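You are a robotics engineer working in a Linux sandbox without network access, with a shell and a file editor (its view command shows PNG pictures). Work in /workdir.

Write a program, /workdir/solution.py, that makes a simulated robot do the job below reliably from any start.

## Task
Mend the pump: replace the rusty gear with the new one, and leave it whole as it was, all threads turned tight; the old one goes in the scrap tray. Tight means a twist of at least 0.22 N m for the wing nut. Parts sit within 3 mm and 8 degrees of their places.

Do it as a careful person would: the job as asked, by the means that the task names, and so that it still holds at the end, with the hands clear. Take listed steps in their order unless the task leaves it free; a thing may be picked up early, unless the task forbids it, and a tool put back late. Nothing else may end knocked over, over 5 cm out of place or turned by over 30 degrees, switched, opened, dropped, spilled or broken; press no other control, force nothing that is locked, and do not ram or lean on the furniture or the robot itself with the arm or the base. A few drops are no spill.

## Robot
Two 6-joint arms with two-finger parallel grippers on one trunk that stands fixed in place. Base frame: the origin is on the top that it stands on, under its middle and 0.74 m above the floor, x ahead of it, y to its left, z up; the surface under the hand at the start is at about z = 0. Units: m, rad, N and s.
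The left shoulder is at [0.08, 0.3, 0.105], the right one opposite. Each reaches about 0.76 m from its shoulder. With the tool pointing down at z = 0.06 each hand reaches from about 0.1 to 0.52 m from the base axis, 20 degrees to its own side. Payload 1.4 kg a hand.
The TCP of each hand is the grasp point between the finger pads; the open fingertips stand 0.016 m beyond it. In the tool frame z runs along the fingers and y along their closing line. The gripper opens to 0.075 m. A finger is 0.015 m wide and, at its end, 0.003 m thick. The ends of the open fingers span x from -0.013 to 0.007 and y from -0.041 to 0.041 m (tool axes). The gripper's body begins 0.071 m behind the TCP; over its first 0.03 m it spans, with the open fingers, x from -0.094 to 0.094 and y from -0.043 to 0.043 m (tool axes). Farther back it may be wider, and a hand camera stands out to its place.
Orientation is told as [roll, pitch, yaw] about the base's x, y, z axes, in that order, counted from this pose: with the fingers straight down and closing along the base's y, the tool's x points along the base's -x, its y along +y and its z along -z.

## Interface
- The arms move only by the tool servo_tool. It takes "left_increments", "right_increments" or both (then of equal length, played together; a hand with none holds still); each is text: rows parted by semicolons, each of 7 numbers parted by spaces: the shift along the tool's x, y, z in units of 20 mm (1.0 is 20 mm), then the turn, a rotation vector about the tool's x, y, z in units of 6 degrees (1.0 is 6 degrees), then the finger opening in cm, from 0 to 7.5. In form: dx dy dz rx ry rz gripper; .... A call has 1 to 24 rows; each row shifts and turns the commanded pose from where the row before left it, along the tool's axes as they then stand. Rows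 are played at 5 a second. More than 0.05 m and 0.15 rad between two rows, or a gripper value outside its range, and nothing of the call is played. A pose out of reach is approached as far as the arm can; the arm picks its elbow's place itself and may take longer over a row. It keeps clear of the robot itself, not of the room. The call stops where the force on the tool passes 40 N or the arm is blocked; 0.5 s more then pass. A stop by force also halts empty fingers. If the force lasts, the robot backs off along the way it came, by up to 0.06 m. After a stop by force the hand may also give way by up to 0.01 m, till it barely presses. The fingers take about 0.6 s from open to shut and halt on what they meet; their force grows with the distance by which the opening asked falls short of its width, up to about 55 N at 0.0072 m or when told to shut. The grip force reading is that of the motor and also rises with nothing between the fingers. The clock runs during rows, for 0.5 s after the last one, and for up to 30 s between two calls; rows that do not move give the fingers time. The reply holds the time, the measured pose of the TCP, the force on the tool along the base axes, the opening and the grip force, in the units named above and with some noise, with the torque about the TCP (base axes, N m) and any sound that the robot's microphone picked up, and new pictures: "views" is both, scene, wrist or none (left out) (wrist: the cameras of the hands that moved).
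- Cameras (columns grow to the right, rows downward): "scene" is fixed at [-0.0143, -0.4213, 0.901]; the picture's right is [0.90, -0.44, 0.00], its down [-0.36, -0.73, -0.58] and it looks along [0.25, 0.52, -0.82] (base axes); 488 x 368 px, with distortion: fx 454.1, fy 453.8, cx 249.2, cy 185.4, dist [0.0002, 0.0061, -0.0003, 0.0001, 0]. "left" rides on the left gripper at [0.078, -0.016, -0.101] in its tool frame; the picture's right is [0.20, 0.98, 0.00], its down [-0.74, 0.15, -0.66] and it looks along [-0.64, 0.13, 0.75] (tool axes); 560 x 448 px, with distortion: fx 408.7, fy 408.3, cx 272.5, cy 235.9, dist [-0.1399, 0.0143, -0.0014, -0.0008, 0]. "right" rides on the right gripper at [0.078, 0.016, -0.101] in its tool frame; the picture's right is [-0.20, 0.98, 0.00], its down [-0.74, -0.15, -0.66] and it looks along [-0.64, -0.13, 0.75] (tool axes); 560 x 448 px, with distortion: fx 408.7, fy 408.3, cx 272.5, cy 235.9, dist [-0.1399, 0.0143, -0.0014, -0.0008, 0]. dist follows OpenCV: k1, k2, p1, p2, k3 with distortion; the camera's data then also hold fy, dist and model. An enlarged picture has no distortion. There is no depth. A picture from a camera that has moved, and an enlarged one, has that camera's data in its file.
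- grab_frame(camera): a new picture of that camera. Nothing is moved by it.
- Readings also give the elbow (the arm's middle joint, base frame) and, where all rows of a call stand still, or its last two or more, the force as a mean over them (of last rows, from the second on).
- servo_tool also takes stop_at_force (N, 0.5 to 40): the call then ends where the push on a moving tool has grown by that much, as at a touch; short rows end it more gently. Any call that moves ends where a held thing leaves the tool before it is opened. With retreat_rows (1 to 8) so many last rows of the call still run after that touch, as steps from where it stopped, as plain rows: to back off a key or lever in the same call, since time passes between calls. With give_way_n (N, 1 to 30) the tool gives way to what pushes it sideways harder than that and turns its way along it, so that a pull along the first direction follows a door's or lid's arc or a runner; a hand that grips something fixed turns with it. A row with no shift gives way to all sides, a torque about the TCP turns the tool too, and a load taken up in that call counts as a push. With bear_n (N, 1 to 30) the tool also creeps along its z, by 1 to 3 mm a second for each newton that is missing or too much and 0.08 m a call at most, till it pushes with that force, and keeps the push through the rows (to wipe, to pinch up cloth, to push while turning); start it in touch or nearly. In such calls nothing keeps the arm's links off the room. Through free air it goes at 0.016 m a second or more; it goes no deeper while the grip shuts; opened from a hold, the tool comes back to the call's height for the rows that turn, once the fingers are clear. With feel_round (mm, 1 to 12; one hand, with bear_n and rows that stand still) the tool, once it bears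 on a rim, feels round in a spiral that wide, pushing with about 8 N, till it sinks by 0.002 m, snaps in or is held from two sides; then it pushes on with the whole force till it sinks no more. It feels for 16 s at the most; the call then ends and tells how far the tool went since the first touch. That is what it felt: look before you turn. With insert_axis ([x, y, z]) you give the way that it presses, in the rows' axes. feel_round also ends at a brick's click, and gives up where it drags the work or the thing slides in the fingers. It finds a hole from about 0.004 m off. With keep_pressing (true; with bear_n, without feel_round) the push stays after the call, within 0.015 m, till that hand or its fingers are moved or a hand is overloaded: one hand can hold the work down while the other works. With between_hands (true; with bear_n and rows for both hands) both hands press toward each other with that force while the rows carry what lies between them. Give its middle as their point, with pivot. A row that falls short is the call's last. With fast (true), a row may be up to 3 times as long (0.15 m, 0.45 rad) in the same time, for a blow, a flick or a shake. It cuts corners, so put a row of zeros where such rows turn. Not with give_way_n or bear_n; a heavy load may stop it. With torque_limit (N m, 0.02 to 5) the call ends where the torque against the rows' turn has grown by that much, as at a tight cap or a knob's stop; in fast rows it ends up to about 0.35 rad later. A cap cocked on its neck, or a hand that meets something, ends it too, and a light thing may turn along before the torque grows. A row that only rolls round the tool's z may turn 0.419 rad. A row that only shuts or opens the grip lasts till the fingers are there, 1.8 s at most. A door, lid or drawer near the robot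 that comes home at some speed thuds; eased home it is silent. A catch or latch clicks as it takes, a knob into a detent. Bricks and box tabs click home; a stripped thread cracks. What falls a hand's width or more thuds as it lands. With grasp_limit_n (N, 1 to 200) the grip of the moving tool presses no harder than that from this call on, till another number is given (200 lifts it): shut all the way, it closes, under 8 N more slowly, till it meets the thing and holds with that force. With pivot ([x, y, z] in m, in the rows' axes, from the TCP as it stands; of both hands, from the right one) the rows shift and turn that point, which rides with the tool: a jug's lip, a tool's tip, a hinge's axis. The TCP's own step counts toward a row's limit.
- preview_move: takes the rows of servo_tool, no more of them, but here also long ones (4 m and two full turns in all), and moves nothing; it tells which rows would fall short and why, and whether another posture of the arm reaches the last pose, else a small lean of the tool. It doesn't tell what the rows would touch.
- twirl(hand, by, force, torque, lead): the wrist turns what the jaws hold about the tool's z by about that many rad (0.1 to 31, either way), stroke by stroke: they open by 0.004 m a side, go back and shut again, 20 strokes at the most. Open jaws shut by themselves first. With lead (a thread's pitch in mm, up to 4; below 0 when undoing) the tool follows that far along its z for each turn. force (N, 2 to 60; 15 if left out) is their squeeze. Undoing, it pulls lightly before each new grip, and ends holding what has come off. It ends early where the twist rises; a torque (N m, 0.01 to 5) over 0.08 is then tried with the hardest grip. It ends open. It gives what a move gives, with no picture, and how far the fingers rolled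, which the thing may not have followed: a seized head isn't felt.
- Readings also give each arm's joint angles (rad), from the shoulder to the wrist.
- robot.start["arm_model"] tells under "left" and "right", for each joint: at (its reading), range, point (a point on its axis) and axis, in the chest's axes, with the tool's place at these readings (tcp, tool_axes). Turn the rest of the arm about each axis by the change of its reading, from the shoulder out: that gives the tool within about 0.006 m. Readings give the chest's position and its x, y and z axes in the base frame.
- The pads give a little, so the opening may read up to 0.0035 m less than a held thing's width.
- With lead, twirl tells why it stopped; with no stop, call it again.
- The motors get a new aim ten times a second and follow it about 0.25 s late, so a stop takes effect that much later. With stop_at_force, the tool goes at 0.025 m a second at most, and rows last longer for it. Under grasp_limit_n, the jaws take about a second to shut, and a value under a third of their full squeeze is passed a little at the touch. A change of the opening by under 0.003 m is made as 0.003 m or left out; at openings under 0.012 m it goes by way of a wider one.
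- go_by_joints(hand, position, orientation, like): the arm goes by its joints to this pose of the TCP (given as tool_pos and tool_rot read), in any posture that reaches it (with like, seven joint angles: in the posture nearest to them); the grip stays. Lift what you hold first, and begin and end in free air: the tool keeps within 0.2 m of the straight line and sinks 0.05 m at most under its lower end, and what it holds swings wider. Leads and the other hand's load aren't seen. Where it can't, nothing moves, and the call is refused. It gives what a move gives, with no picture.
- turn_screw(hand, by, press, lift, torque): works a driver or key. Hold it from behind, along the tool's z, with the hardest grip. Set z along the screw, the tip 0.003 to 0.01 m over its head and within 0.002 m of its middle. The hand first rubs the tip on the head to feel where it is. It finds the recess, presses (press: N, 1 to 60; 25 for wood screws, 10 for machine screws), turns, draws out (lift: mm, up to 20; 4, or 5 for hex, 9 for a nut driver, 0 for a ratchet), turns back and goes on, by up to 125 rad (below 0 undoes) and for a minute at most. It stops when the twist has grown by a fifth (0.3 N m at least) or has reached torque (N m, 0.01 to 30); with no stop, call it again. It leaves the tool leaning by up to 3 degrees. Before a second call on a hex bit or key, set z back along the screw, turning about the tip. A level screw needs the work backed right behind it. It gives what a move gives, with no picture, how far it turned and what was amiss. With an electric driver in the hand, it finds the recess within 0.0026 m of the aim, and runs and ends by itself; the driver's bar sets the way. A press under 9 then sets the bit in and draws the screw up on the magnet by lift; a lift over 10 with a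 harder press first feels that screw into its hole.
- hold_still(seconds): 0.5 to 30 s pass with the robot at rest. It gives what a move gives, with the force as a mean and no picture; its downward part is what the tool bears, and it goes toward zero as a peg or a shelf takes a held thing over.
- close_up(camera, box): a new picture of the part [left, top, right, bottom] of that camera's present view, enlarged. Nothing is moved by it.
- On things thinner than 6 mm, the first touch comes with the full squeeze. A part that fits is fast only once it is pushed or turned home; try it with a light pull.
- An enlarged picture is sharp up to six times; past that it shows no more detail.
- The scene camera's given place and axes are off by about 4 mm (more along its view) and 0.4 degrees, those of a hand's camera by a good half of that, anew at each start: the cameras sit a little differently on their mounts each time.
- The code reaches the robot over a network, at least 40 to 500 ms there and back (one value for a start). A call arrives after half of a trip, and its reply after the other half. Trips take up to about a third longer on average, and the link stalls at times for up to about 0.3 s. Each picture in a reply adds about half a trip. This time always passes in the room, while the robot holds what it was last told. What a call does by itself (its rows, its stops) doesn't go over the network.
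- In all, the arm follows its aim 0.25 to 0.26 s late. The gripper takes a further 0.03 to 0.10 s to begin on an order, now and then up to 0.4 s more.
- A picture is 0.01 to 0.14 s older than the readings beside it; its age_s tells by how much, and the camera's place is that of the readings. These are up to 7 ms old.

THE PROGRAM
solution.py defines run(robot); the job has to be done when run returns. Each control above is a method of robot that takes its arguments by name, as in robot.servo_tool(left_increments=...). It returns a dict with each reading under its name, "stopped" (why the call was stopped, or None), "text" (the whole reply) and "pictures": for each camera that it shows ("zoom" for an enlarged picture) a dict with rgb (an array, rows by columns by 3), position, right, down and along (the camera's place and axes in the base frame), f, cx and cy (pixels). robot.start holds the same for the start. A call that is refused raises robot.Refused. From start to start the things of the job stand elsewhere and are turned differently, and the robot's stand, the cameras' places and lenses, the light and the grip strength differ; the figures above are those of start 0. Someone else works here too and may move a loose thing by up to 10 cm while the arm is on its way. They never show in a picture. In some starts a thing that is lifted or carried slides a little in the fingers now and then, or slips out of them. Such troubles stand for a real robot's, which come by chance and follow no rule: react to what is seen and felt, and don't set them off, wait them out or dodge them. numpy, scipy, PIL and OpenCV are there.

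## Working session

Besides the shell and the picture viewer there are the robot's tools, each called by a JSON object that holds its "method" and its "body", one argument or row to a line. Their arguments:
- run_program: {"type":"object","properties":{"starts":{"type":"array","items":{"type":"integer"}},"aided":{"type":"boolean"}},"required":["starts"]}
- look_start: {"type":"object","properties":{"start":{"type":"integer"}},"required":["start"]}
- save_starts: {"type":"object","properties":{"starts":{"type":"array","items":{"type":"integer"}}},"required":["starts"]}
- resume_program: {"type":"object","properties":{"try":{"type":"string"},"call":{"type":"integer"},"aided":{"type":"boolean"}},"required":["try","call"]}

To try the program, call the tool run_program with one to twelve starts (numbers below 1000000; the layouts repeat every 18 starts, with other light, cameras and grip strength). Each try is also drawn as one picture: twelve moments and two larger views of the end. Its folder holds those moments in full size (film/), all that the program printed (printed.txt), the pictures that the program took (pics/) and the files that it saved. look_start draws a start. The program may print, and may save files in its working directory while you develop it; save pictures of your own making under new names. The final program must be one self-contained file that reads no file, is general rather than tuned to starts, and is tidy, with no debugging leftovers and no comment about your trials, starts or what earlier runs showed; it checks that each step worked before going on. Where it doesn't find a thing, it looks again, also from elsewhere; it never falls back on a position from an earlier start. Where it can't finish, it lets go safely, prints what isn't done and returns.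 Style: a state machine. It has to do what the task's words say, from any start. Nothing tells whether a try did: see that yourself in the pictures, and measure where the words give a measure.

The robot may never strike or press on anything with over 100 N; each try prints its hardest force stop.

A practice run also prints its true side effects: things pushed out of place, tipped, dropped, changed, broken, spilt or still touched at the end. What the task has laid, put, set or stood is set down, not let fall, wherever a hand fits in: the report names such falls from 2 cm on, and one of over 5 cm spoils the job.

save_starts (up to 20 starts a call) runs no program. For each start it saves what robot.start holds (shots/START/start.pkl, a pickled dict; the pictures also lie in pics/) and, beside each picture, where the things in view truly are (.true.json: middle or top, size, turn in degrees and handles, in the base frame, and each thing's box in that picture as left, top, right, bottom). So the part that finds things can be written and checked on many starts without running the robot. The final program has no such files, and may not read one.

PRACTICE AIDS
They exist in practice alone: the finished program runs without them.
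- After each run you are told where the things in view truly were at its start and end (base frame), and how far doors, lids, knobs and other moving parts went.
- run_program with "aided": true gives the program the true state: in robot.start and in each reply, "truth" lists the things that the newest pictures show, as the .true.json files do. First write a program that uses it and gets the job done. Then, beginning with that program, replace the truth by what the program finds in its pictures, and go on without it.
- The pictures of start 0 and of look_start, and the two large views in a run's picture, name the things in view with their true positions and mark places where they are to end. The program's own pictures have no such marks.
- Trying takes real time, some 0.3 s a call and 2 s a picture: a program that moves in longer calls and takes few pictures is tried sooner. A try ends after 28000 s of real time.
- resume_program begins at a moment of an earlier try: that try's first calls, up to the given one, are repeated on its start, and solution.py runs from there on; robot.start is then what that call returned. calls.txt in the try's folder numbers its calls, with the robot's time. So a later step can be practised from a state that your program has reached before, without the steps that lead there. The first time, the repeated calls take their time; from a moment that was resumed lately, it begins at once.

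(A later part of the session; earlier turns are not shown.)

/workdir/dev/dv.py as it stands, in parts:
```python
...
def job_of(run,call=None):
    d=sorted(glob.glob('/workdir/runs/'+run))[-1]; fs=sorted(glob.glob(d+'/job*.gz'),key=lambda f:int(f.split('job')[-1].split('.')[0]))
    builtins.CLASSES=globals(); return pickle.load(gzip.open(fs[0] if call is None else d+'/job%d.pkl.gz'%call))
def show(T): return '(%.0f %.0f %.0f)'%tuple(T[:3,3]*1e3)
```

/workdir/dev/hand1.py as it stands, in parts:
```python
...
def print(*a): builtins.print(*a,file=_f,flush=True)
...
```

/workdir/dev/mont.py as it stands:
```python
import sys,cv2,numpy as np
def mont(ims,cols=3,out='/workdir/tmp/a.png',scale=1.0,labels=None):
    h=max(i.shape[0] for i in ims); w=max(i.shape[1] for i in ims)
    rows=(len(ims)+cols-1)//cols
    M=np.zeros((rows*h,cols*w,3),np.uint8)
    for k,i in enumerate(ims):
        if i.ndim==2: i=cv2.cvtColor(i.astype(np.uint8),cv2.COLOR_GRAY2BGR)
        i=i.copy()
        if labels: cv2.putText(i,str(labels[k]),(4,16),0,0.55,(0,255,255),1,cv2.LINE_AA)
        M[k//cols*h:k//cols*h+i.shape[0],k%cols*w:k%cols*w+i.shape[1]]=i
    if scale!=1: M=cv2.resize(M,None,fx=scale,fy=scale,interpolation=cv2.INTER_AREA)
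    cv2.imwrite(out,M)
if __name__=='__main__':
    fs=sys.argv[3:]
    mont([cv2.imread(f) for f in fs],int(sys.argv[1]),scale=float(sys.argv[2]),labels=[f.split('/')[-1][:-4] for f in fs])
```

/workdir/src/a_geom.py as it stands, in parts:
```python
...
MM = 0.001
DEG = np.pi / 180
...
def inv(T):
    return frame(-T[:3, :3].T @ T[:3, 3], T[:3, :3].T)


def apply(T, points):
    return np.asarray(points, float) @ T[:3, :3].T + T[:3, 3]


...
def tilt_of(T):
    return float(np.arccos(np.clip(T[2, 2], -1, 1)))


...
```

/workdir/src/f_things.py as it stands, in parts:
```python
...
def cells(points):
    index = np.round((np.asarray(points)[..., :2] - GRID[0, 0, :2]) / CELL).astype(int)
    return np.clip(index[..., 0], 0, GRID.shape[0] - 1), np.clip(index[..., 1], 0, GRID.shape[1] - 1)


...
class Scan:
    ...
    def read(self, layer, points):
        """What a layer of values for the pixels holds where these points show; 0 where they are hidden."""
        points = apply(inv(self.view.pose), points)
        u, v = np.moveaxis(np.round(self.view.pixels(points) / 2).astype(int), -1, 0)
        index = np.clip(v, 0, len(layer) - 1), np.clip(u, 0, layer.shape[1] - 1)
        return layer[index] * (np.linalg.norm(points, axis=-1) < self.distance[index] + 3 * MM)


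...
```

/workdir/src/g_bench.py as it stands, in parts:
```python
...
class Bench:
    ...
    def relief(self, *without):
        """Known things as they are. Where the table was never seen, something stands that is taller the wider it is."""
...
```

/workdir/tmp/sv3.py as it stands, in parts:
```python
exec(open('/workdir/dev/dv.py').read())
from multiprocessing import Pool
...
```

```bash
cd /workdir; sed -n 291,560p src/h_job.py; cat dev/dbg.py dev/lab2.py dev/lg.py dev/dv.py dev/ed.py dev/mk.sh
```

```text
        for place, looks in itertools.product(places[:1] + [other for other in places[1:] if norm(other - places[0]) > 0.06], SEARCHES):
            bearing = hand.chain.bearing(place)
            for beyond, yaw in looks:
                with contextlib.suppress(NoWay):
                    pose = hand.facing(place + about_z(bearing) @ (beyond, 0, 0), bearing + yaw * DEG, 0.145)
                    self.travel(hand, pose, None if self.holding else 0)
                    self.sight()
                    views.append(hand.view())
            if views and bench.find(thing, views):
                return found
        if self.holding:
            self.move.place = 'table'
            return self.carry
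        for hand in self.hands:
            self.park(hand)
        if bench.find(thing, self.look_round()) or bench.find(thing, [self.scene()]):
            return found
        self.in_a_row, thing.failures = self.in_a_row + 3, []
        raise Setback(f'the {thing.name} is nowhere to be seen')

    def miss(self, thing):
        """Note that a thing is not where it was thought to be."""
        thing.lose()
        raise Setback(f'the {thing.name} is not where it was')

    def approach(self):
        """Bring the open hand over the part, looking at it on the way."""
        part, move, planned = self.part, self.move, self.part.pose
        for hand in self.hands:
            if hand is not self.hand:
                self.park(hand)
        for span in [11 * MM] if part.place == 'pump' else [22 * MM, 11 * MM]:
            pose = shifted(part.pose @ move.grip, UP * 30 * MM)
            if span > 20 * MM:
                touch = apply(part.pose @ move.grip, move.hold.touch)
                pose = self.hand.facing(touch, heading(pose), max(apply(part.pose, part.shell)[:, 2].max() - touch[2] + 0.05, 0.095))
            self.travel(self.hand, pose, move.hold.opening)
            if not self.regard(span) and (part.place != 'pump' or self.setbacks[part]):
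                self.miss(part)
            if norm((part.pose - planned)[:3, 3]) > 12 * MM or (not part.round and norm(gap(planned, part.pose)[3:]) > 1):
                return self.choose
        return self.take

    def take(self):
        """Go down round the part and shut the fingers on it."""
        part, move, hand = self.part, self.move, self.hand
        above = hand.within_reach(shifted(part.pose @ move.grip, UP * 30 * MM))
        if above is not None:
            hand.settle(above, 1.5 * MM)
        if hand.press(part.pose @ move.grip, 8) > 7 * MM:
            raise Setback('the fingers met something on the way down')
        hand.settle(part.pose @ move.grip, 1.5 * MM)
        if not self.regard(6 * MM) and part.place != 'pump' and not self.in_a_row and not lies(part.pose):
            raise Setback('it is not seen between the fingers')
        hand.settle(part.pose @ move.grip)
        if move.hold.sink:
            hand.move(shifted(hand.goal, -UP * move.hold.sink), stride=2 * MM)
        self.check(hand.grip(move.hold.shut))
        if not self.gripped():
            raise Setback('the fingers missed it')
        if part.place == 'pump' and part in self.bench.nuts:
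            return self.tighten if move.place == 'tight' else self.unscrew
        if part is self.bench.old and part.place == 'pump':
            self.bench.mesh = yaw_of(part.pose)
        move.grip = move.hold.squared(inv(part.pose) @ hand.pose)
        return self.lift

    def unscrew(self):
        nut = self.part
        for count in range(20):
            if self.swivel() < np.pi / 2:
                self.stroke(np.pi / 2, 0.3 if count > 1 else 0.135, fast=count > 1)
            if (nut.pose - nut.seat)[2, 3] > THREAD - 0.3 * PITCH and self.comes_off():
                nut.pose = self.hand.pose @ inv(self.move.grip)
                return self.lift
            self.regrip(-1, look=count == 0)
        raise Setback('it does not come off')

    def lift(self):
        part = self.part
        clear = self.bench.way_out(self.move, part.pose, part.place)[-1]
        part.place = 'hand'
        self.bench.tight.discard(part)
        self.hand.bear(part.sag)
        self.check(self.hand.move(clear, stride=4 * MM, look=True))
        self.regard_in_hand()
        return self.carry

    def carry(self):
        """Bring the part over where it is to go."""
        part, move, hand, bench = self.part, self.move, self.hand, self.bench
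        if move.place == 'tray' and bench.tray.pose is None:
            self.sought = bench.tray
            return self.search
        relief = bench.relief(part)
        if self.given_up or not bench.aim(move, relief):
            move.place = 'table'
            if not bench.aim(move, relief):
                raise Setback('there is no room to put it down')
        over = bench.way_out(move, move.goal, move.place)[-1]
        if move.place == 'pump' and part in (bench.plate, bench.cover):
            across = bench.pump.pose[:3, 1]
            self.travel(hand, shifted(over, across * np.sign(across @ (hand.chain.base - over[:3, 3])) * 75 * MM))
            if not self.sight():
                raise Setback('the hand does not see the pump')
        self.travel(hand, over)
        if move.place == 'tray':
            fit = bench.tray.spot(hand.view(), bench.tray.resting(bench.tray.pose), bench.bodies(bench.tray), 20 * MM)
            if not fit.holds:
                self.miss(bench.tray)
            moved, bench.tray.pose = norm((fit.pose - bench.tray.pose)[:3, 3]), fit.pose
            if moved > 8 * MM:
                return self.carry
        return self.insert if move.place == 'pump' else self.set_down

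    def set_down(self):
        part, move, hand = self.part, self.move, self.hand
        self.regard_in_hand()
        hand.settle(shifted(move.goal, UP * 25 * MM) @ move.grip, 2 * MM)
        short = hand.press(shifted(move.goal, -UP * 12 * MM) @ move.grip, 4)
        self.check()
        if short > 20 * MM:
            self.bench.free &= ~near(move.goal[:3, 3], 30 * MM)
            raise Setback('something is in the way of putting it down')
        return self.release

    def line_up(self, height):
        """Hold the part true over its seat, at that height."""
        part, move, hand = self.part, self.move, self.hand
        for _ in range(2):
            self.sight()
            self.regard_in_hand()
            if part is self.bench.new:
                move.goal = frame(move.goal[:3, 3], about_z(self.bench.meshing(yaw_of(move.goal))))
            pose = shifted(move.goal, UP * (height - move.goal[2, 3])) @ move.grip
            eased = hand.within_reach(pose, 10, 0, ROOM / 2)
            hand.settle(pose if eased is None else eased, 0.6 * MM, 4)
        self.check()

    def work_in(self):
        """The part bears on a rim or a tooth: twist it or feel round till it sinks."""
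        part, hand = self.part, self.hand
        if part is self.bench.new:
            here, centre, high = hand.goal, part.pose[:3, 3], part.pose[2, 3]
            self.check(hand.play(hand.steps(nudged(here, np.r_[-UP * 5 * MM, UP * 18 * DEG * np.sin(phase)], centre)
                                            for phase in np.linspace(0, 2 * np.pi, 23))))
            if high - part.pose[2, 3] > 3 * MM:
                return
        hand.grip(None, bear_n=10, feel_round=5, insert_axis=[float(x) for x in -hand.aim[2, :3]])
        self.check()

    def insert(self):
        """Lower the part on to its seat."""
        part, move, hand = self.part, self.move, self.hand
        self.line_up(part.entry + 6 * MM)
        if part in self.bench.nuts:
            return self.start_thread
        for _ in range(4):
            short = hand.press(shifted(move.goal, -UP * 6 * MM) @ move.grip, 6)
            self.check()
            if short < 9 * MM:
                return self.release
            self.work_in()
        raise Setback('it does not go down to its seat')

    def start_thread(self):
        """Set the nut on its stud, and turn it under a light push till it holds."""
        nut, move, hand = self.part, self.move, self.hand
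        hand.press(shifted(move.goal, UP * (THREAD - 5 * MM)) @ move.grip, 4)
        self.check()
        if self.setbacks[nut] % 2:
            self.work_in()
        rest = flat(*move.goal[:2, 3], move.goal[2, 3] + THREAD, yaw_of(move.goal))
        move.grip = shifted(move.grip, UP * (nut.pose - rest)[2, 3])
        nut.pose = rest
        self.stroke(-np.pi / 2, 0.135, push=4 * MM)
        threaded = nut.pose
        hand.relax()
        if self.comes_off():
            raise Setback('the thread did not take')
        move.goal = threaded
        return self.release

    def tighten(self):
        """Run the nut down, then turn on in small steps till the twist exceeds that of the idle strokes by enough."""
        nut, hand, idle = self.part, self.hand, [0.07]
        for count in range(44):
            close = (nut.pose - nut.seat)[2, 3] < 2 * PITCH
            if self.swivel() <= -1.4:
                self.regrip(1, look=count < 2)
            elif self.stroke(-np.pi / 2, 0.135 if close else 0.3, fast=not close, torque_limit=0.15 if close else 0.25):
                twists = [0.0]
                while self.swivel() > -105 * DEG and len(twists) < 18:
                    self.stroke(self.swivel() - 3 * DEG, 0.1, rest=3)
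                    twists.append(hand.torque[2])
                    if np.mean(twists[-2:]) > min(np.median(idle), 0.15) + TIGHT:
                        self.bench.tight.add(nut)
                        self.move.goal = frame(self.bench.seat(nut)[:3, 3], nut.pose[:3, :3])
                        return self.release
            else:
                idle.append(hand.torque[2])
        raise Setback('it does not come tight')

    def release(self):
        """Let go of the part where it rests, and see that it stays there."""
        part, move, hand = self.part, self.move, self.hand
        hand.bear(0)
        hand.relax()
        self.check()
        on_pump = move.place in ('pump', 'tight')
        part.pose, part.place = (move.goal, 'pump') if on_pump else (part.resting(part.pose), move.place)
        self.let_go()
        if not self.regard(10 * MM) and not (part.place == 'tray' and self.bench.shows_scrap(hand.view())):
            self.miss(part)
        self.in_a_row, part.failures = 0, []
        return self.choose

    def recover(self):
        """Get clear after a setback, and go on from how things stand."""
        if self.part is None:
            return self.report if self.given_up else self.survey
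        part = self.part
        if self.holding and not self.gripped():
            part.lose()
        if self.holding:
            on_pump = self.move.place == 'pump' and norm((part.pose - self.bench.seat(part))[:2, 3]) < 10 * MM
            self.rise(max((part.clear + 3 * MM if on_pump else 50 * MM) - part.pose[2, 3], 3 * MM))
            self.check()
            if self.setbacks[part] % 3 == 2:
                self.move.place = 'table'
            return self.carry
        if self.move is not None and self.move.part is part:
            self.let_go()
        if part.place == 'table' and part.pose is not None and self.in_a_row > 1:
            part.lose()
        return self.choose

    def abandon(self):
        """Nothing else works: lower what is held on to whatever lies under it, and let go."""
        if self.holding:
            self.hand.press(shifted(self.hand.goal, -UP * (self.part.pose[2, 3] + 5 * MM)), 4)
            self.hand.relax()
            self.part.place = 'table'
        if self.move is not None:
            self.let_go()
        return self.report

    def finish(self):
        for hand in self.hands:
            self.park(hand)
        return self.report

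    def report(self):
        left = [f'{part.name} {"tight" if place == "tight" else "to the " + place}' for part, place in self.steps_left()]
        print('Not done: ' + ', '.join(left) if left else 'The pump is mended, and the rusty gear is in the scrap tray.')


def run(robot):
    Job(robot).run()


import pickle, builtins, time, traceback
np.set_printoptions(precision=4, suppress=True, linewidth=170)
LOG=[]; _f=open('log.txt','w'); JOB=[None]; NCALL=[0]
def log(*a): builtins.print(*a,file=_f,flush=True)
def save(): pickle.dump(LOG,open('log.pkl','wb'))
def mmd(v): return '['+' '.join('%.1f'%x for x in np.asarray(v)*([1e3]*3+[1/DEG]*3)[:len(v)])+']'
def show(T): return '%s y%.1f t%.1f'%(mmd(T[:3,3]),yaw_of(T)/DEG,np.arccos(abs(T[2,2]).clip(0,1))/DEG)
class Spy:
    def __init__(s,robot): s.r=robot; s.start=robot.start; s.Refused=robot.Refused; s.last=robot.start; s.truth=robot.start.get('truth') or []; s.first={t['name']:t for t in s.truth}
    def __getattr__(s,name):
        def call(**kw):
            NCALL[0]+=1; r=getattr(s.r,name)(**kw); s.last=r
            if 'truth' in r:
                s.truth=r['truth']
                for t in s.truth: s.first.setdefault(t['name'],t)
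            return r
        return call
NAMES={'washer':'thick washer','cover':'pump cover'}
def truth_of(part):
    j=JOB[0]; R=j.robot; c=R.first.get('pump cover')
    if c is None or part is None or j.bench.pump.pose is None: return ''
    P=flat(*c['centre'][:2],0,c['yaw']*DEG); D=j.bench.pump.pose@inv(P)
    ts=[t for t in R.truth if t['name']==NAMES.get(part.name,part.name) or (part.name=='rusty gear' and t['name'] in('old gear','rusty gear','worn gear'))]
    ref=part.pose if part.pose is not None else (part.failures or [None])[-1]
    if not ts or ref is None: return ''
    m=apply(ref,part.middle); t=min(ts,key=lambda t:norm(apply(D,t['centre'])-m))
    dy=wrap(t['yaw']*DEG+yaw_of(D)-yaw_of(ref),part.period or 1e-9)/DEG
    return 'TRUE-est%s dy%.0f tilt%s/%.0f'%(mmd(apply(D,t['centre'])-m),dy,t['tilt'],tilt_of(ref)/DEG)
_play=Hand.play
def play(s,steps,look=False,**kw):
    o={k[:4]:v for k,v in kw.items() if k!='insert_axis'}; r=_play(s,steps,look,**kw); L=s.robot.last
    extra=[l for l in L['text'].split('\n') if not l.startswith(('t:','left_','right_','chest','left joints','right joints','stopped in','head pan'))]
    why=(r or '').replace('stopped in row ','@').replace('the force on the tool changed by as much as was asked','force').replace('(left hand): ','').replace('(right hand): ','').split('; the comm')[0]
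    log(' #%d %s t%.0f n%d'%(NCALL[0],s.side[0],L['t'],len(steps)),show(s.pose@frame(R=FINGERS_DOWN)),'lag'+mmd(gap(s.goal,s.pose)[:3]),'F%s Tz%.2f'%(mmd(s.force/1e3),s.torque[2]),'w%.1f/%.0f'%(s.width*1e3,s.opening*1e3),o or '',why[:120],*[e[:200] for e in extra])
    return r
Hand.play=play
_snap=Hand.snapshot
def snap(s):
    v=_snap(s); j=JOB[0]
    if not(LOG and LOG[-1].get('raw') is s.picture):
        if LOG: LOG[-1].pop('raw',None)
        p=dict(s.picture); p['rgb']=cv2.imencode('.png',p['rgb'])[1]
        LOG.append(dict(call=NCALL[0],side=s.side,raw=s.picture,picture=p,pose=s.pose,read=s.read,width=s.width,mount=s.mount,truth=s.robot.truth,state=j.state,
            things=[(t.pose,getattr(t,'place',None)) for t in (j.bench.pump,j.bench.tray,*j.bench.parts)],part=j.bench.parts.index(j.part) if j.part else None,fits=[]))
    return v
Hand.snapshot=snap
_refine=refine; LAST=[]
def refine(*a,**k):
    f=_refine(*a,**k); LAST.append(f); del LAST[:-6]; return f
def fs(f): return '%.2f/%d'%(f.score,f.edges)
_sight=Hand.sight
def sight(s,*a,**k):
    T=s.pose; ok=_sight(s,*a,**k); LOG[-1]['pose']=s.pose; log('    sight',ok,fs(LAST[-1]),mmd(gap(T,s.pose))); return ok
Hand.sight=sight
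QUIET=[0]
def wrapspot(_spot):
    def spot(s,view,pose,*a,**k):
        QUIET[0]+=1; f=_spot(s,view,pose,*a,**k); QUIET[0]-=1
        if not QUIET[0]: log('    spot',s.name,fs(f),mmd(gap(pose,f.pose))); LOG and LOG[-1]['fits'].append((s.name,f.pose))
        return f
    return spot
Thing.spot=wrapspot(Thing.spot); Part.spot=wrapspot(Part.spot)
_sop=Bench.spot_on_pump
def sop(s,part,view):
    f=_sop(s,part,view); log('    onpump',part.name,fs(f),mmd(gap(s.seat(part),f.pose))); LOG[-1]['fits'].append((part.name,f.pose)); return f
Bench.spot_on_pump=sop
def wrapseek(_seek):
    def seek(s,*a,**k):
        QUIET[0]=1; t=time.process_time(); p=_seek(s,*a,**k); QUIET[0]=0; log('    seek',s.name,None if p is None else show(p)+' T%.0f'%(tilt_of(p)/DEG),'%.1fs'%(time.process_time()-t)); return p
    return seek
Thing.seek=wrapseek(Thing.seek); Part.seek=wrapseek(Part.seek)
_rih=Job.regard_in_hand
def rih(s):
    g=s.move.grip; _rih(s); log('    inhand',fs(max(LAST[-5 if s.part.spins else -3:-2],key=lambda f:f.score)),fs(max(LAST[-2:],key=lambda f:f.score)),mmd(gap(inv(g),inv(s.move.grip))),truth_of(s.part)); LOG[-1]['fits'].append((s.part.name,s.part.pose))
Job.regard_in_hand=rih
class Dumper(pickle.Pickler):
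    def reducer_override(s,o):
        n=type(o).__name__
        if isinstance(o,Spy): return (int,())
        if n in('Job','Hand','Chain','Bench','Thing','Part','Hold','Move','Prism','Relief','View','Fit'):
            return (eval,('object.__new__(__import__("builtins").CLASSES["%s"])'%n,),{k:(None if k=='picture' else v) for k,v in o.__dict__.items() if k!='silhouettes'})
        return NotImplemented
import gzip
NDUMP=[0]
def dump(j):
    NDUMP[0]+=1
    if NDUMP[0]<7:
        with gzip.open('job%d.pkl.gz'%NCALL[0],'wb',1) as f: Dumper(f).dump(j)
def traced(name):
    f=getattr(Job,name)
    def g(s,*a):
        s.state=name; name=='weigh' and dump(s); log(name.upper(),s.part.name if s.part else '',s.move.place if s.move else '',truth_of(s.part),*a); return f(s,*a)
    setattr(Job,name,g)
for _n in 'survey choose search approach take unscrew lift carry set_down insert start_thread tighten release recover abandon finish report weigh'.split(): traced(_n)
def run(robot):
    j=Job.__new__(Job); JOB[0]=j; j.state='init'
    try:
        j.__init__(Spy(robot)); j.run()
    except Exception:
        log(traceback.format_exc()); builtins.print(traceback.format_exc()[-600:])
    finally:
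        if LOG: LOG[-1].pop('raw',None)
        if hasattr(j,'bench'): LOG.append(dict(free=np.packbits(j.bench.free),first=j.robot.first))
        save(); log('cpu',time.process_time())

RNG=[None]; DROPPED=set(); P_DROP=0.22; ONLY=None
def lab_carry(s):
    part,move,hand,B=s.part,s.move,s.hand,s.bench
    if RNG[0] is None: RNG[0]=np.random.default_rng(int(abs(s.robot.start['left_force'][0])*1e3+abs(s.robot.start['right_force'][1])*1e5+abs(s.robot.start['left_tool_pos'][2])*1e7))
    rng=RNG[0]; key=(part,move.place); small=part in B.nuts+B.washers
    if key in DROPPED or lies(part.pose) or move.hold is not part.holds[0] or s.in_a_row or part.failures: return _carry(s)
    DROPPED.add(key)
    if rng.uniform()>P_DROP*(0.7 if small else 1.3): return _carry(s)
    for k in range(30):
        a=rng.uniform(0,2*np.pi); d=rng.uniform(6,60) if small else rng.uniform(10,70)
        off=about_z(a)@(d*MM,0,0)
        if off@unit(B.pump.pose[:3,3]*(1,1,0))>0.4*d*MM: continue
        P=frame(B.seat(part)[:3,3]*(1,1,0)+off+UP*(rng.uniform(112,128)*MM if part not in (B.old,B.new) else rng.uniform(70,100)*MM),about_z(rng.uniform(-20,20)*DEG)@(part.pose if part.round or small else B.pump.pose)[:3,:3])
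        if small or part is B.new: P=frame(P[:3,3],about_z(hand.chain.bearing(P[:3,3])-heading(P@move.grip))@P[:3,:3])
        if hand.within_reach(P@move.grip,8,0) is not None and B.relief().clearance(np.vstack([apply(P,part.shell),apply(P@move.grip,hand_shell(move.hold.opening))]))>=4*MM: break
    else: return _carry(s)
    s.travel(hand,P@move.grip); log('DROP',part.name,mmd(apply(inv(B.pump.pose),P[:3,3])))
    hand.grip(move.hold.thickness+10*MM,3); hand.grip(move.hold.shut,3)
    s.check(); return s.carry
_carry=Job.carry
Job.carry=lab_carry
import sys,re,glob
# lg.py RUN [start-regex] [nlines] [v] : compact log; without v, plain moves are dropped
d=sorted(glob.glob('/workdir/runs/'+sys.argv[1]))[-1]
L=open(d+'/log.txt').read().split('\n')
pat=sys.argv[2] if len(sys.argv)>2 else '.'; n=int(sys.argv[3]) if len(sys.argv)>3 else 60; v=len(sys.argv)>4
i=next((i for i,l in enumerate(L) if re.search(pat,l)),len(L)); out=[]
for l in L[i:]:
    l=re.sub(r'(-?\d+)\.0\b',r'\1',l); l=re.sub(r"[{}':]|False|True ",'',l); l=re.sub(' +',' ',l).replace('TRUE-est','E').replace('-0 ','0 ').replace('-0]','0]').rstrip()
    if l.startswith(' #'):
        if v: out.append(l)
        elif not re.search(r'w[\d.]+/\d+( fast( True)?| stop [\d.]+( @\d+ force)?| torq [\d.]+)*$',l): out.append(l)
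    elif l.startswith(' ') and out: out[-1]+=' |'+l[1:]
    else: out.append(l)
print('\n'.join(x[:330] for x in out[:n]))
import pickle, sys, json, glob, time
for _f in sorted(glob.glob('/workdir/src/[a-y]_*.py')): exec(compile(open(_f).read(),_f,'exec'))
sys.path.insert(0,'/workdir/dev')
from mont import mont
np.set_printoptions(precision=4, suppress=True, linewidth=170)
def overlay(view,bodies,s=1,box=None,cols=((0,255,0),(255,0,255),(0,255,255),(255,255,0)),clip=True):
    im=cv2.resize(view.rgb[:,:,::-1],None,fx=s,fy=s,interpolation=cv2.INTER_CUBIC)
    for k,(m,p) in enumerate(bodies):
        o=Outline(view,m,p,bodies[:k]+bodies[k+1:],most=3000,clip=clip)
        for u in o.at(p): cv2.circle(im,tuple(np.round(((u+.5)*s-.5)*16).astype(int)),10,cols[k%len(cols)],-1,cv2.LINE_AA,4)
    if box is not None: im=im[max(0,int(box[1]*s)):int(box[3]*s),max(0,int(box[0]*s)):int(box[2]*s)]
    return im
from scipy.spatial import cKDTree
def calibrate(items,d,free,iters=5,reach=(6,4,3,2.5,2.5),dprior=3.0,verbose=True):
    """items: dicts view, build(d)->model, pose, doubt, pivot, group (shared correction in the model's outer frame), others"""
    d=dict(d); n=len(free)
    for it in items: it.setdefault('prior',it['pose'].copy())
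    for k in range(iters):
        rc=reach[min(k,len(reach)-1)]
        groups={}
        for i,it in enumerate(items): groups.setdefault(it.get('group',i),len(groups))
        N=n+6*len(groups); A=np.zeros((N,N)); b=np.zeros(N); tot=[]; done=set()
        for i,it in enumerate(items):
            v,pose=it['view'],it['pose']; ot=it.get('others',())
            o=Outline(v,it['build'](d),pose,ot,most=5000)
            if len(o)<8: continue
            off,w=o.matches(pose,rc); here=o.at(pose); c=apply(pose,it['pivot'])
            J=np.zeros((len(o),N)); g=n+6*groups[it.get('group',i)]
            for j,st in enumerate(np.eye(6)*1e-5): J[:,g+j]=((o.at(nudged(pose,st,c))-here)*o.normals).sum(1)/1e-5
            key=np.c_[here,o.normals[:,0]**2*8,o.normals[:,0]*o.normals[:,1]*16,o.owner*50,o.points*1500]
            for j,f in enumerate(free):
                e=dict(d); e[f]+=.15; o2=Outline(v,it['build'](e),pose,ot,most=5000); h2=o2.at(pose)
                dist,ix=cKDTree(np.c_[h2,o2.normals[:,0]**2*8,o2.normals[:,0]*o2.normals[:,1]*16,o2.owner*50,o2.points*1500]).query(key)
                nn=unit(o.normals+o2.normals[ix]*np.sign((o.normals*o2.normals[ix]).sum(1))[:,None])
                x=((h2[ix]-here)*nn).sum(1)/.15; J[:,j]=np.where((dist<6)&(np.abs(x)<8),x,0)
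            w=w/(1+(off/(.35*rc))**2)**2/4
            A+=J.T@(J*w[:,None]); b+=J.T@(w*off); tot.append((o.scores([pose],.8)[0],np.sqrt((w*off**2).sum()/w.sum())))
            if g not in done:
                done.add(g); S=np.diag(1/np.array(it['doubt'])**2); A[g:g+6,g:g+6]+=S
                b[g:g+6]+=S@np.r_[apply(it['prior'],it['pivot'])-c,gap(pose,it['prior'])[3:]]
        A[:n,:n]+=np.eye(n)/dprior**2; A+=np.eye(N)*1e-9
        x=np.linalg.solve(A,b)
        for j,f in enumerate(free): d[f]+=np.clip(x[j],-3,3)
        for i,it in enumerate(items):
            g=n+6*groups[it.get('group',i)]; it['pose']=nudged(it['pose'],x[g:g+6],apply(it['pose'],it['pivot']))
        if verbose: print(k,np.mean(tot,0))
    sd=np.sqrt(np.diag(np.linalg.inv(A))[:n])
    print({f:'%.2f+-%.2f'%(d[f],s) for f,s in zip(free,sd)})
    return d
def readT(r,h): return frame(r[h+'_tool_pos'],Rotation.from_euler('xyz',r[h+'_tool_rot']).as_matrix()@FINGERS_DOWN)
class Fake:
    def __init__(s,start): s.start=start
_START=pickle.load(open('/workdir/shots/1/start.pkl','rb'))
def load(run):
    d=sorted(glob.glob('/workdir/runs/'+run))[-1]; L=pickle.load(open(d+'/log.pkl','rb'))
    return [e for e in L if 'picture' in e], L[-1]
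def ev(e):
    p=dict(e['picture']); p['rgb']=cv2.imdecode(p['rgb'],1); v=View(p); v.pose=e['pose']@e['mount']; v.hidden[int(.83*v.height):]=True; hide(v,finger_model(e['width']),e['pose'],4); return v
_H=[]
def bench_of(e):
    if not _H: _H.extend(Hand(Fake(_START),s) for s in ('right','left'))
    B=Bench(_H)
    for t,(pose,place) in zip((B.pump,B.tray,*B.parts),e['things']):
        t.pose=pose
        if place: t.place=place
    return B
def crop(v,im,X,half,s):
    u=v.project(np.array(X)); x,y=int(np.clip(u[0],half,v.width-half)),int(np.clip(u[1],half,v.height-half))
    return im[int((y-half)*s):int((y+half)*s),int((x-half)*s):int((x+half)*s)]
def pair(v,model,pose,X,half=90,s=2):
    return [crop(v,cv2.resize(v.rgb[:,:,::-1],None,fx=s,fy=s,interpolation=cv2.INTER_CUBIC),X,half,s),crop(v,overlay(v,[(model,pose)],s),X,half,s)]

import builtins,gzip
def job_of(run,call=None):
    d=sorted(glob.glob('/workdir/runs/'+run))[-1]; fs=sorted(glob.glob(d+'/job*.gz'),key=lambda f:int(f.split('job')[-1].split('.')[0]))
    builtins.CLASSES=globals(); return pickle.load(gzip.open(fs[0] if call is None else d+'/job%d.pkl.gz'%call))
def show(T): return '(%.0f %.0f %.0f)'%tuple(T[:3,3]*1e3)

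def sub(p,*pairs):
    p='/workdir/src/'+p if '/' not in p else p
    s=open(p).read()
    for a,b in pairs:
        assert a in s,(p,a)
        s=s.replace(a,b)
    open(p,'w').write(s)
def cut(p,a,b,new):
    p='/workdir/src/'+p if '/' not in p else p
    s=open(p).read(); i=s.index(a); j=s.index(b,i); open(p,'w').write(s[:i]+new+s[j:])
#!/bin/sh
cd /workdir; cat src/[a-y]_*.py dev/dbg.py "$@" > solution.py; python3 -m py_compile solution.py
```

```bash
cd /workdir; for s in 135 141; do echo == $s; ls runs/020_start$s | tr '\n' ' '; echo; cat runs/020_start$s/printed.txt | uniq -c; done; python3 dev/lg.py 020_start135 "DROP wing" 60
```

```text
== 135
calls.txt film film.png job161.pkl.gz job212.pkl.gz job311.pkl.gz job348.pkl.gz job403.pkl.gz job487.pkl.gz log.pkl log.txt pics printed.txt solution.py 
      1 cover: it slipped out of the fingers
      1 new gear: it slipped out of the fingers
      1 cover: the cover is not where it was
      1 cover: it slipped out of the fingers
      1 cover: the cover is not where it was
      1 washer: the washer is not where it was
      1 wing nut: the wing nut is not where it was
      3 wing nut: no hand can move it
     10 wing nut: the hand has no clear way
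      1 Not done: wing nut to the pump
== 141
calls.txt film film.png job164.pkl.gz job211.pkl.gz job270.pkl.gz job345.pkl.gz job453.pkl.gz job68.pkl.gz log.pkl log.txt pics printed.txt solution.py 
      1 wing nut: it slipped out of the fingers
      1 cover: it slipped out of the fingers
      1 new gear: the new gear is not where it was
      1 wear plate: it slipped out of the fingers
      1 washer: the washer is not where it was
      2 wing nut: the fingers missed it
      8 wing nut: no hand can move it
      1 Not done: wing nut to the pump
```

```bash
cd /workdir; for s in 134 135 136 137 138 139 140 141 142 143 144 146; do echo "== $s  drops: $(grep -c DROP runs/020_start$s/log.txt)"; grep -E "^(DROP|WEIGH|cpu)" runs/020_start$s/log.txt | sed -E 's/TRUE-est//; s/WEIGH/W/' | cut -c1-130 | uniq -c | sed 's/^ *//' | head -24; done
```

```text
== 134  drops: 1
1 DROP wear plate [-30.4 -55.8 121.2]
1 W wear plate table [-46.1 3.0 -124.8] dy-1 tilt180/1 it slipped out of the fingers
1 W new gear pump [-31.5 87.4 -14.5] dy11 tilt90/0 the new gear is not where it was
1 W new gear table [2.4 -3.4 0.5] dy7 tilt0/0 the new gear is not where it was
1 W new gear pump [0.1 3.5 2.0] dy15 tilt4/2 it does not go down to its seat
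1 W washer pump [-56.5 21.3 0.0] dy0 tilt0/0 the washer is not where it was
1 W wing nut tight [0.0 -0.0 1.3] dy-73 tilt0/0 the fingers missed it
1 cpu 249.488423572
== 135  drops: 3
1 DROP cover [-10.5 -21.3 113.2]
1 W cover table [-106.5 -33.5 -115.7] dy-20 tilt180/1 it slipped out of the fingers
1 DROP new gear [-1.8 -44.4 92.0]
1 W new gear pump [-35.5 -3.4 -102.6] dy3 tilt59/0 it slipped out of the fingers
1 W cover table [5.6 1.3 -0.0] dy33 tilt90/90 the cover is not where it was
1 DROP cover [-59.8 -27.6 122.8]
1 W cover pump [-98.2 -0.1 -126.2] dy-35 tilt180/1 it slipped out of the fingers
1 W cover table [1.8 -2.2 -0.0] dy-161 tilt90/90 the cover is not where it was
1 W washer pump [49.0 19.2 0.0] dy0 tilt0/0 the washer is not where it was
1 W wing nut pump [-70.1 -61.1 -3.1] dy72 tilt118/0 the wing nut is not where it was
1 W wing nut  [0.7 0.9 0.4] dy-2 tilt118/118 no hand can move it
1 W wing nut  [1.3 -0.0 -2.7] dy-17 tilt118/27 no hand can move it
1 W wing nut  [-0.6 -0.9 -3.1] dy1 tilt118/0 no hand can move it
10 W wing nut  [-0.6 -0.9 -3.1] dy1 tilt118/0 the hand has no clear way
1 cpu 710.453939179
== 136  drops: 0
1 W cover table [-0.4 1.3 -54.3] dy-0 tilt0/0 it slipped out of the fingers
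1 cpu 180.921835425
== 137  drops: 2
1 DROP washer [79.9 -25.3 120.3]
1 W washer table [27.0 142.4 -38.0] dy-0 tilt0/5 it slipped out of the fingers
1 W cover table [-0.5 -1.0 -38.3] dy5 tilt0/1 it slipped out of the fingers
1 W wear plate table [-0.3 -0.7 -36.3] dy-0 tilt0/0 it slipped out of the fingers
1 DROP rusty gear [29.9 3.7 94.4]
1 W rusty gear tray [-8.6 11.0 -59.9] dy12 tilt37/1 it slipped out of the fingers
1 cpu 203.875855662
== 138  drops: 2
1 DROP cover [14.8 -19.2 116.3]
1 W cover table [-113.8 16.9 -119.8] dy0 tilt180/1 it slipped out of the fingers
1 DROP rusty gear [-7.2 -55.5 97.8]
1 W rusty gear tray [-261.4 674.5 -169.2] dy15 tilt77/1 it slipped out of the fingers
2 W rusty gear tray  the rusty gear is nowhere to be seen
1 W rusty gear tray  the rusty gear is not where it was
1 cpu 382.241255421
== 139  drops: 2
1 DROP wear plate [2.7 -12.6 117.5]
1 W wear plate table [-104.3 61.0 -119.4] dy-12 tilt180/0 it slipped out of the fingers
1 DROP new gear [22.5 15.9 76.9]
1 W new gear pump [-85.8 37.0 -93.7] dy5 tilt90/3 it slipped out of the fingers
1 W new gear table [-90.1 19.6 -74.7] dy2 tilt90/11 it slipped out of the fingers
1 W new gear  [2.0 2.2 -5.2] dy-2 tilt90/89 no hand can move it
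1 W new gear table [4.9 -1.4 -2.4] dy-0 tilt90/90 the fingers met something on the way down
1 W new gear table [3.2 1.4 -8.6] dy0 tilt175/5 something is in the way of putting it down
1 W new gear table [2.5 1.7 0.5] dy0 tilt180/0 the new gear is not where it was
1 W new gear  [-3.0 9.1 -1.2] dy-2 tilt180/156 no hand can move it
1 W new gear  [-52.4 -14.5 -172.9] dy8 tilt180/142 no hand can move it
1 W new gear  [-3.0 3.4 -6.0] dy-1 tilt180/161 no hand can move it
1 W new gear table [-58.5 -13.0 -173.6] dy16 tilt180/116 the hand has no clear way
1 W new gear pump [-60.3 -16.6 -161.9] dy10 tilt180/28 the hand has no clear way
1 cpu 757.108635011
== 140  drops: 1
1 DROP rusty gear [-6.8 -64.8 91.6]
1 W rusty gear tray [-192.7 89.9 -106.0] dy8 tilt90/1 it slipped out of the fingers
1 W rusty gear   no hand can move it
1 W rusty gear  [3.0 -12.5 0.0] dy-0 tilt90/90 no hand can move it
1 W rusty gear tray [1.3 -9.0 -3.9] dy2 tilt90/61 the hand has no clear way
1 W rusty gear   no hand can move it
1 W rusty gear  [3.6 -3.4 -6.4] dy3 tilt90/132 no hand can move it
1 W rusty gear  [0.1 -8.5 -3.8] dy-10 tilt90/80 no hand can move it
1 W rusty gear  [5.3 -5.3 0.0] dy-0 tilt90/90 no hand can move it
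2 W rusty gear  [5.3 -5.3 0.0] dy-0 tilt90/90 row 1 steps farther than a row can; nothing moved
1 cpu 194.241966392
== 141  drops: 3
1 DROP wing nut [84.5 -29.7 120.8]
1 W wing nut table [-63.6 -43.3 -124.5] dy22 tilt90/1 it slipped out of the fingers
1 DROP cover [-3.9 -22.7 126.8]
1 W cover table [-143.3 -18.1 -129.4] dy8 tilt0/0 it slipped out of the fingers
1 W new gear pump [18.6 -12.3 -5.5] dy-9 tilt43/0 the new gear is not where it was
1 DROP wear plate [13.2 1.0 118.8]
1 W wear plate pump [0.3 -2.7 -24.4] dy-0 tilt0/0 it slipped out of the fingers
1 W washer pump [-117.9 -11.6 -0.0] dy-0 tilt0/0 the washer is not where it was
1 W wing nut table [5.3 -3.5 -0.0] dy-11 tilt90/90 the fingers missed it
1 W wing nut table [2.3 0.1 -0.0] dy-26 tilt90/90 the fingers missed it
1 W wing nut  [1.8 -0.4 -0.0] dy6 tilt90/90 no hand can move it
1 W wing nut  [0.1 0.1 1.0] dy0 tilt90/91 no hand can move it
1 W wing nut  [-163.3 54.5 -49.2] dy51 tilt90/38 no hand can move it
1 W wing nut  [-165.7 59.3 -45.7] dy-26 tilt90/119 no hand can move it
1 W wing nut  [-168.0 54.2 -49.6] dy-27 tilt90/84 no hand can move it
1 W wing nut  [-167.1 62.6 -51.1] dy-42 tilt90/90 no hand can move it
1 W wing nut  [-163.7 61.3 -50.8] dy-71 tilt90/23 no hand can move it
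1 W wing nut  [-166.5 55.9 -45.1] dy3 tilt90/102 no hand can move it
1 cpu 490.531779898
== 142  drops: 1
1 DROP washer [-108.6 -35.9 122.0]
1 W washer table [0.3 38.3 -123.0] dy0 tilt180/0 it slipped out of the fingers
1 W wear plate pump [47.2 46.6 -0.0] dy-1 tilt0/0 the wear plate is not where it was
1 W cover pump [-1.5 -1.1 -1.6] dy-1 tilt2/2 it does not go down to its seat
1 cpu 183.447168721
== 143  drops: 3
1 DROP wing nut [-60.2 -39.9 114.8]
1 W wing nut table [-15.5 -1.1 -116.9] dy47 tilt85/0 it slipped out of the fingers
1 DROP rusty gear [19.5 -19.4 94.4]
1 W rusty gear tray [-2.2 -1.9 -38.7] dy-1 tilt0/1 it slipped out of the fingers
1 DROP washer [85.5 -29.5 126.7]
1 W washer pump [1.9 -30.7 -127.1] dy0 tilt180/1 it slipped out of the fingers
2 W wing nut  [-0.0 1.7 0.2] dy-0 tilt85/85 no hand can move it
1 W wing nut  [0.2 -0.9 1.0] dy-1 tilt85/90 no hand can move it
1 W wing nut  [-0.6 0.2 0.8] dy2 tilt85/81 no hand can move it
1 W wing nut  [-1.2 7.4 -1.1] dy-38 tilt85/0 no hand can move it
1 W wing nut  [-0.7 -0.0 0.8] dy2 tilt85/83 no hand can move it
1 W wing nut  [6.9 -1.5 -1.1] dy22 tilt85/0 no hand can move it
1 W wing nut  [-0.7 -1.7 1.0] dy-1 tilt85/90 no hand can move it
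1 W wing nut  [-0.7 5.8 -1.1] dy-38 tilt85/0 no hand can move it
1 W wing nut   the wing nut is nowhere to be seen
1 cpu 579.542838064
== 144  drops: 2
1 DROP wing nut [-26.0 -12.7 112.7]
1 W wing nut table [-2.7 2.4 -22.7] dy10 tilt16/1 it slipped out of the fingers
1 DROP cover [50.3 -26.8 122.3]
1 W cover table [-97.5 -5.1 -126.6] dy-10 tilt180/0 it slipped out of the fingers
1 W cover table [-9.0 -2.0 -0.6] dy109 tilt177/180 row 2 steps farther than a row can; nothing moved
1 W cover table [-8.0 1.0 -0.6] dy110 tilt180/180 the cover is not where it was
1 W washer table [35.9 -87.9 -0.0] dy0 tilt0/0 the washer is not where it was
1 W cover  [0.5 -0.2 2.3] dy0 tilt180/180 no hand can move it
1 W cover  [0.4 -0.6 0.5] dy0 tilt180/180 no hand can move it
1 W cover  [0.3 -0.7 1.4] dy0 tilt180/180 no hand can move it
1 W cover pump [1.6 -1.5 0.5] dy179 tilt180/0 it is not seen between the fingers
1 W cover table [1.9 -0.7 0.5] dy-0 tilt180/0 it is not seen between the fingers
1 W cover table [-1.8 -2.5 0.5] dy115 tilt180/0 the cover is not where it was
1 W cover table [4.3 4.2 63.7] dy-179 tilt166/178 row 1 steps farther than a row can; nothing moved
1 W cover table [3.1 -6.5 0.0] dy138 tilt90/90 the cover is not where it was
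1 W cover table [-5.2 -13.3 -58.4] dy-64 tilt180/59 the cover is not where it was
1 W cover table [0.8 -0.4 0.0] dy165 tilt90/90 the cover is not where it was
1 W cover table [34.0 4.9 -56.2] dy-27 tilt180/63 the cover is not where it was
1 W cover table [0.3 -1.3 0.0] dy-5 tilt90/90 the cover is not where it was
1 W cover table  the cover is nowhere to be seen
1 cpu 674.735239227
== 146  drops: 3
1 DROP wear plate [54.8 -0.3 126.9]
1 W wear plate table [122.4 -59.7 -112.6] dy-0 tilt167/0 it slipped out of the fingers
1 W wear plate table [-5.4 1.8 -37.3] dy1 tilt180/13 it slipped out of the fingers
1 W rusty gear tray [-0.2 0.1 -0.6] dy0 tilt1/0 the scrap tray is not where it was
1 DROP new gear [34.6 23.0 97.5]
1 W new gear pump [-7.3 -8.4 -40.7] dy-0 tilt0/1 it slipped out of the fingers
1 DROP cover [17.6 25.0 126.2]
1 W cover pump [89.9 44.9 -126.8] dy-11 tilt180/0 it slipped out of the fingers
1 W cover  [-0.6 0.6 0.5] dy0 tilt180/180 no hand can move it
1 W cover  [0.1 0.8 0.5] dy-180 tilt180/180 no hand can move it
1 W cover  [0.1 0.7 0.5] dy-180 tilt180/180 no hand can move it
1 W cover  [0.1 -0.7 0.5] dy-0 tilt180/180 no hand can move it
1 W cover  [0.1 0.9 0.5] dy-180 tilt180/180 no hand can move it
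1 W cover  [-0.5 1.4 0.1] dy-180 tilt180/0 no hand can move it
1 W cover table [119.0 26.9 -76.8] dy6 tilt180/0 the cover is not where it was
1 W cover table [-12.6 -0.4 -13.9] dy1 tilt180/90 the cover is not where it was
1 W cover  [-0.1 -0.6 0.5] dy-0 tilt180/180 no hand can move it
1 cpu 320.784736925
```

```bash
cd /workdir; for s in 139 140 141 143 144 146; do echo $s $(ls runs/020_start$s | grep job); done; cat > tmp/nh1.py <<'E'
exec(open('/workdir/dev/dv.py').read())
def last_job(run):
    d=sorted(glob.glob('/workdir/runs/'+run))[-1]; cs=sorted(int(f.split('job')[-1].split('.')[0]) for f in glob.glob(d+'/job*.gz'))
    return [(c,job_of(run,c)) for c in cs]
ims=[]
for s in (139,140,141,143,144,146):
    js=last_job('020_start%d'%s); c,j=js[-1]
    B=j.bench; p=j.part
    print(s,c,p.name,p.place,None if p.pose is None else (show(p.pose),round(tilt_of(p.pose)/DEG)),'pump',show(B.pump.pose), 'in pump frame',None if p.pose is None else apply(inv(B.pump.pose),apply(p.pose,p.middle))*1e3)
    r=B.relief(p); h=r.levels[...,0]-2*MM
    im=cv2.applyColorMap(np.clip(h/0.15*255,0,255).astype(np.uint8),cv2.COLORMAP_JET)
    if p.pose is not None: im[cells(apply(p.pose,p.shell))]=255
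    im=im[::-1,::-1][40:340,60:500].copy(); cv2.putText(im,str(s),(5,20),0,.7,(255,255,255),2); ims.append(im)
cv2.imwrite('/workdir/tmp/o.png',np.vstack([np.hstack(ims[:3]),np.hstack(ims[3:])]))
E
OMP_NUM_THREADS=1 python3 tmp/nh1.py
```

```text
139 job190.pkl.gz job227.pkl.gz job291.pkl.gz job301.pkl.gz job314.pkl.gz job332.pkl.gz
140 job199.pkl.gz job204.pkl.gz job206.pkl.gz job208.pkl.gz job221.pkl.gz job223.pkl.gz
141 job164.pkl.gz job211.pkl.gz job270.pkl.gz job345.pkl.gz job453.pkl.gz job68.pkl.gz
143 job116.pkl.gz job203.pkl.gz job338.pkl.gz job371.pkl.gz job374.pkl.gz
144 job119.pkl.gz job180.pkl.gz job284.pkl.gz job287.pkl.gz job296.pkl.gz job305.pkl.gz
146 job215.pkl.gz job230.pkl.gz job243.pkl.gz job289.pkl.gz job346.pkl.gz job351.pkl.gz
139 332 new gear hand ('(276 -216 9)', 5) pump (325 68 0) in pump frame [238.0031 164.2275  41.6176]
140 223 rusty gear table ('(49 183 45)', 132) pump (292 67 0) in pump frame [-102.4264 -263.563    23.379 ]
141 453 wing nut table ('(231 -19 8)', 90) pump (332 119 0) in pump frame [129.4996 -94.3139   8.006 ]
143 374 wing nut table ('(230 129 8)', 90) pump (286 77 0) in pump frame [-61.8833 -53.1959   8.006 ]
144 305 cover table ('(102 59 25)', 180) pump (235 117 0) in pump frame [  57.7647 -132.512    11.7011]
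146 351 cover table ('(464 251 27)', 180) pump (344 225 0) in pump frame [-26.3722 119.5819  13.5   ]
```

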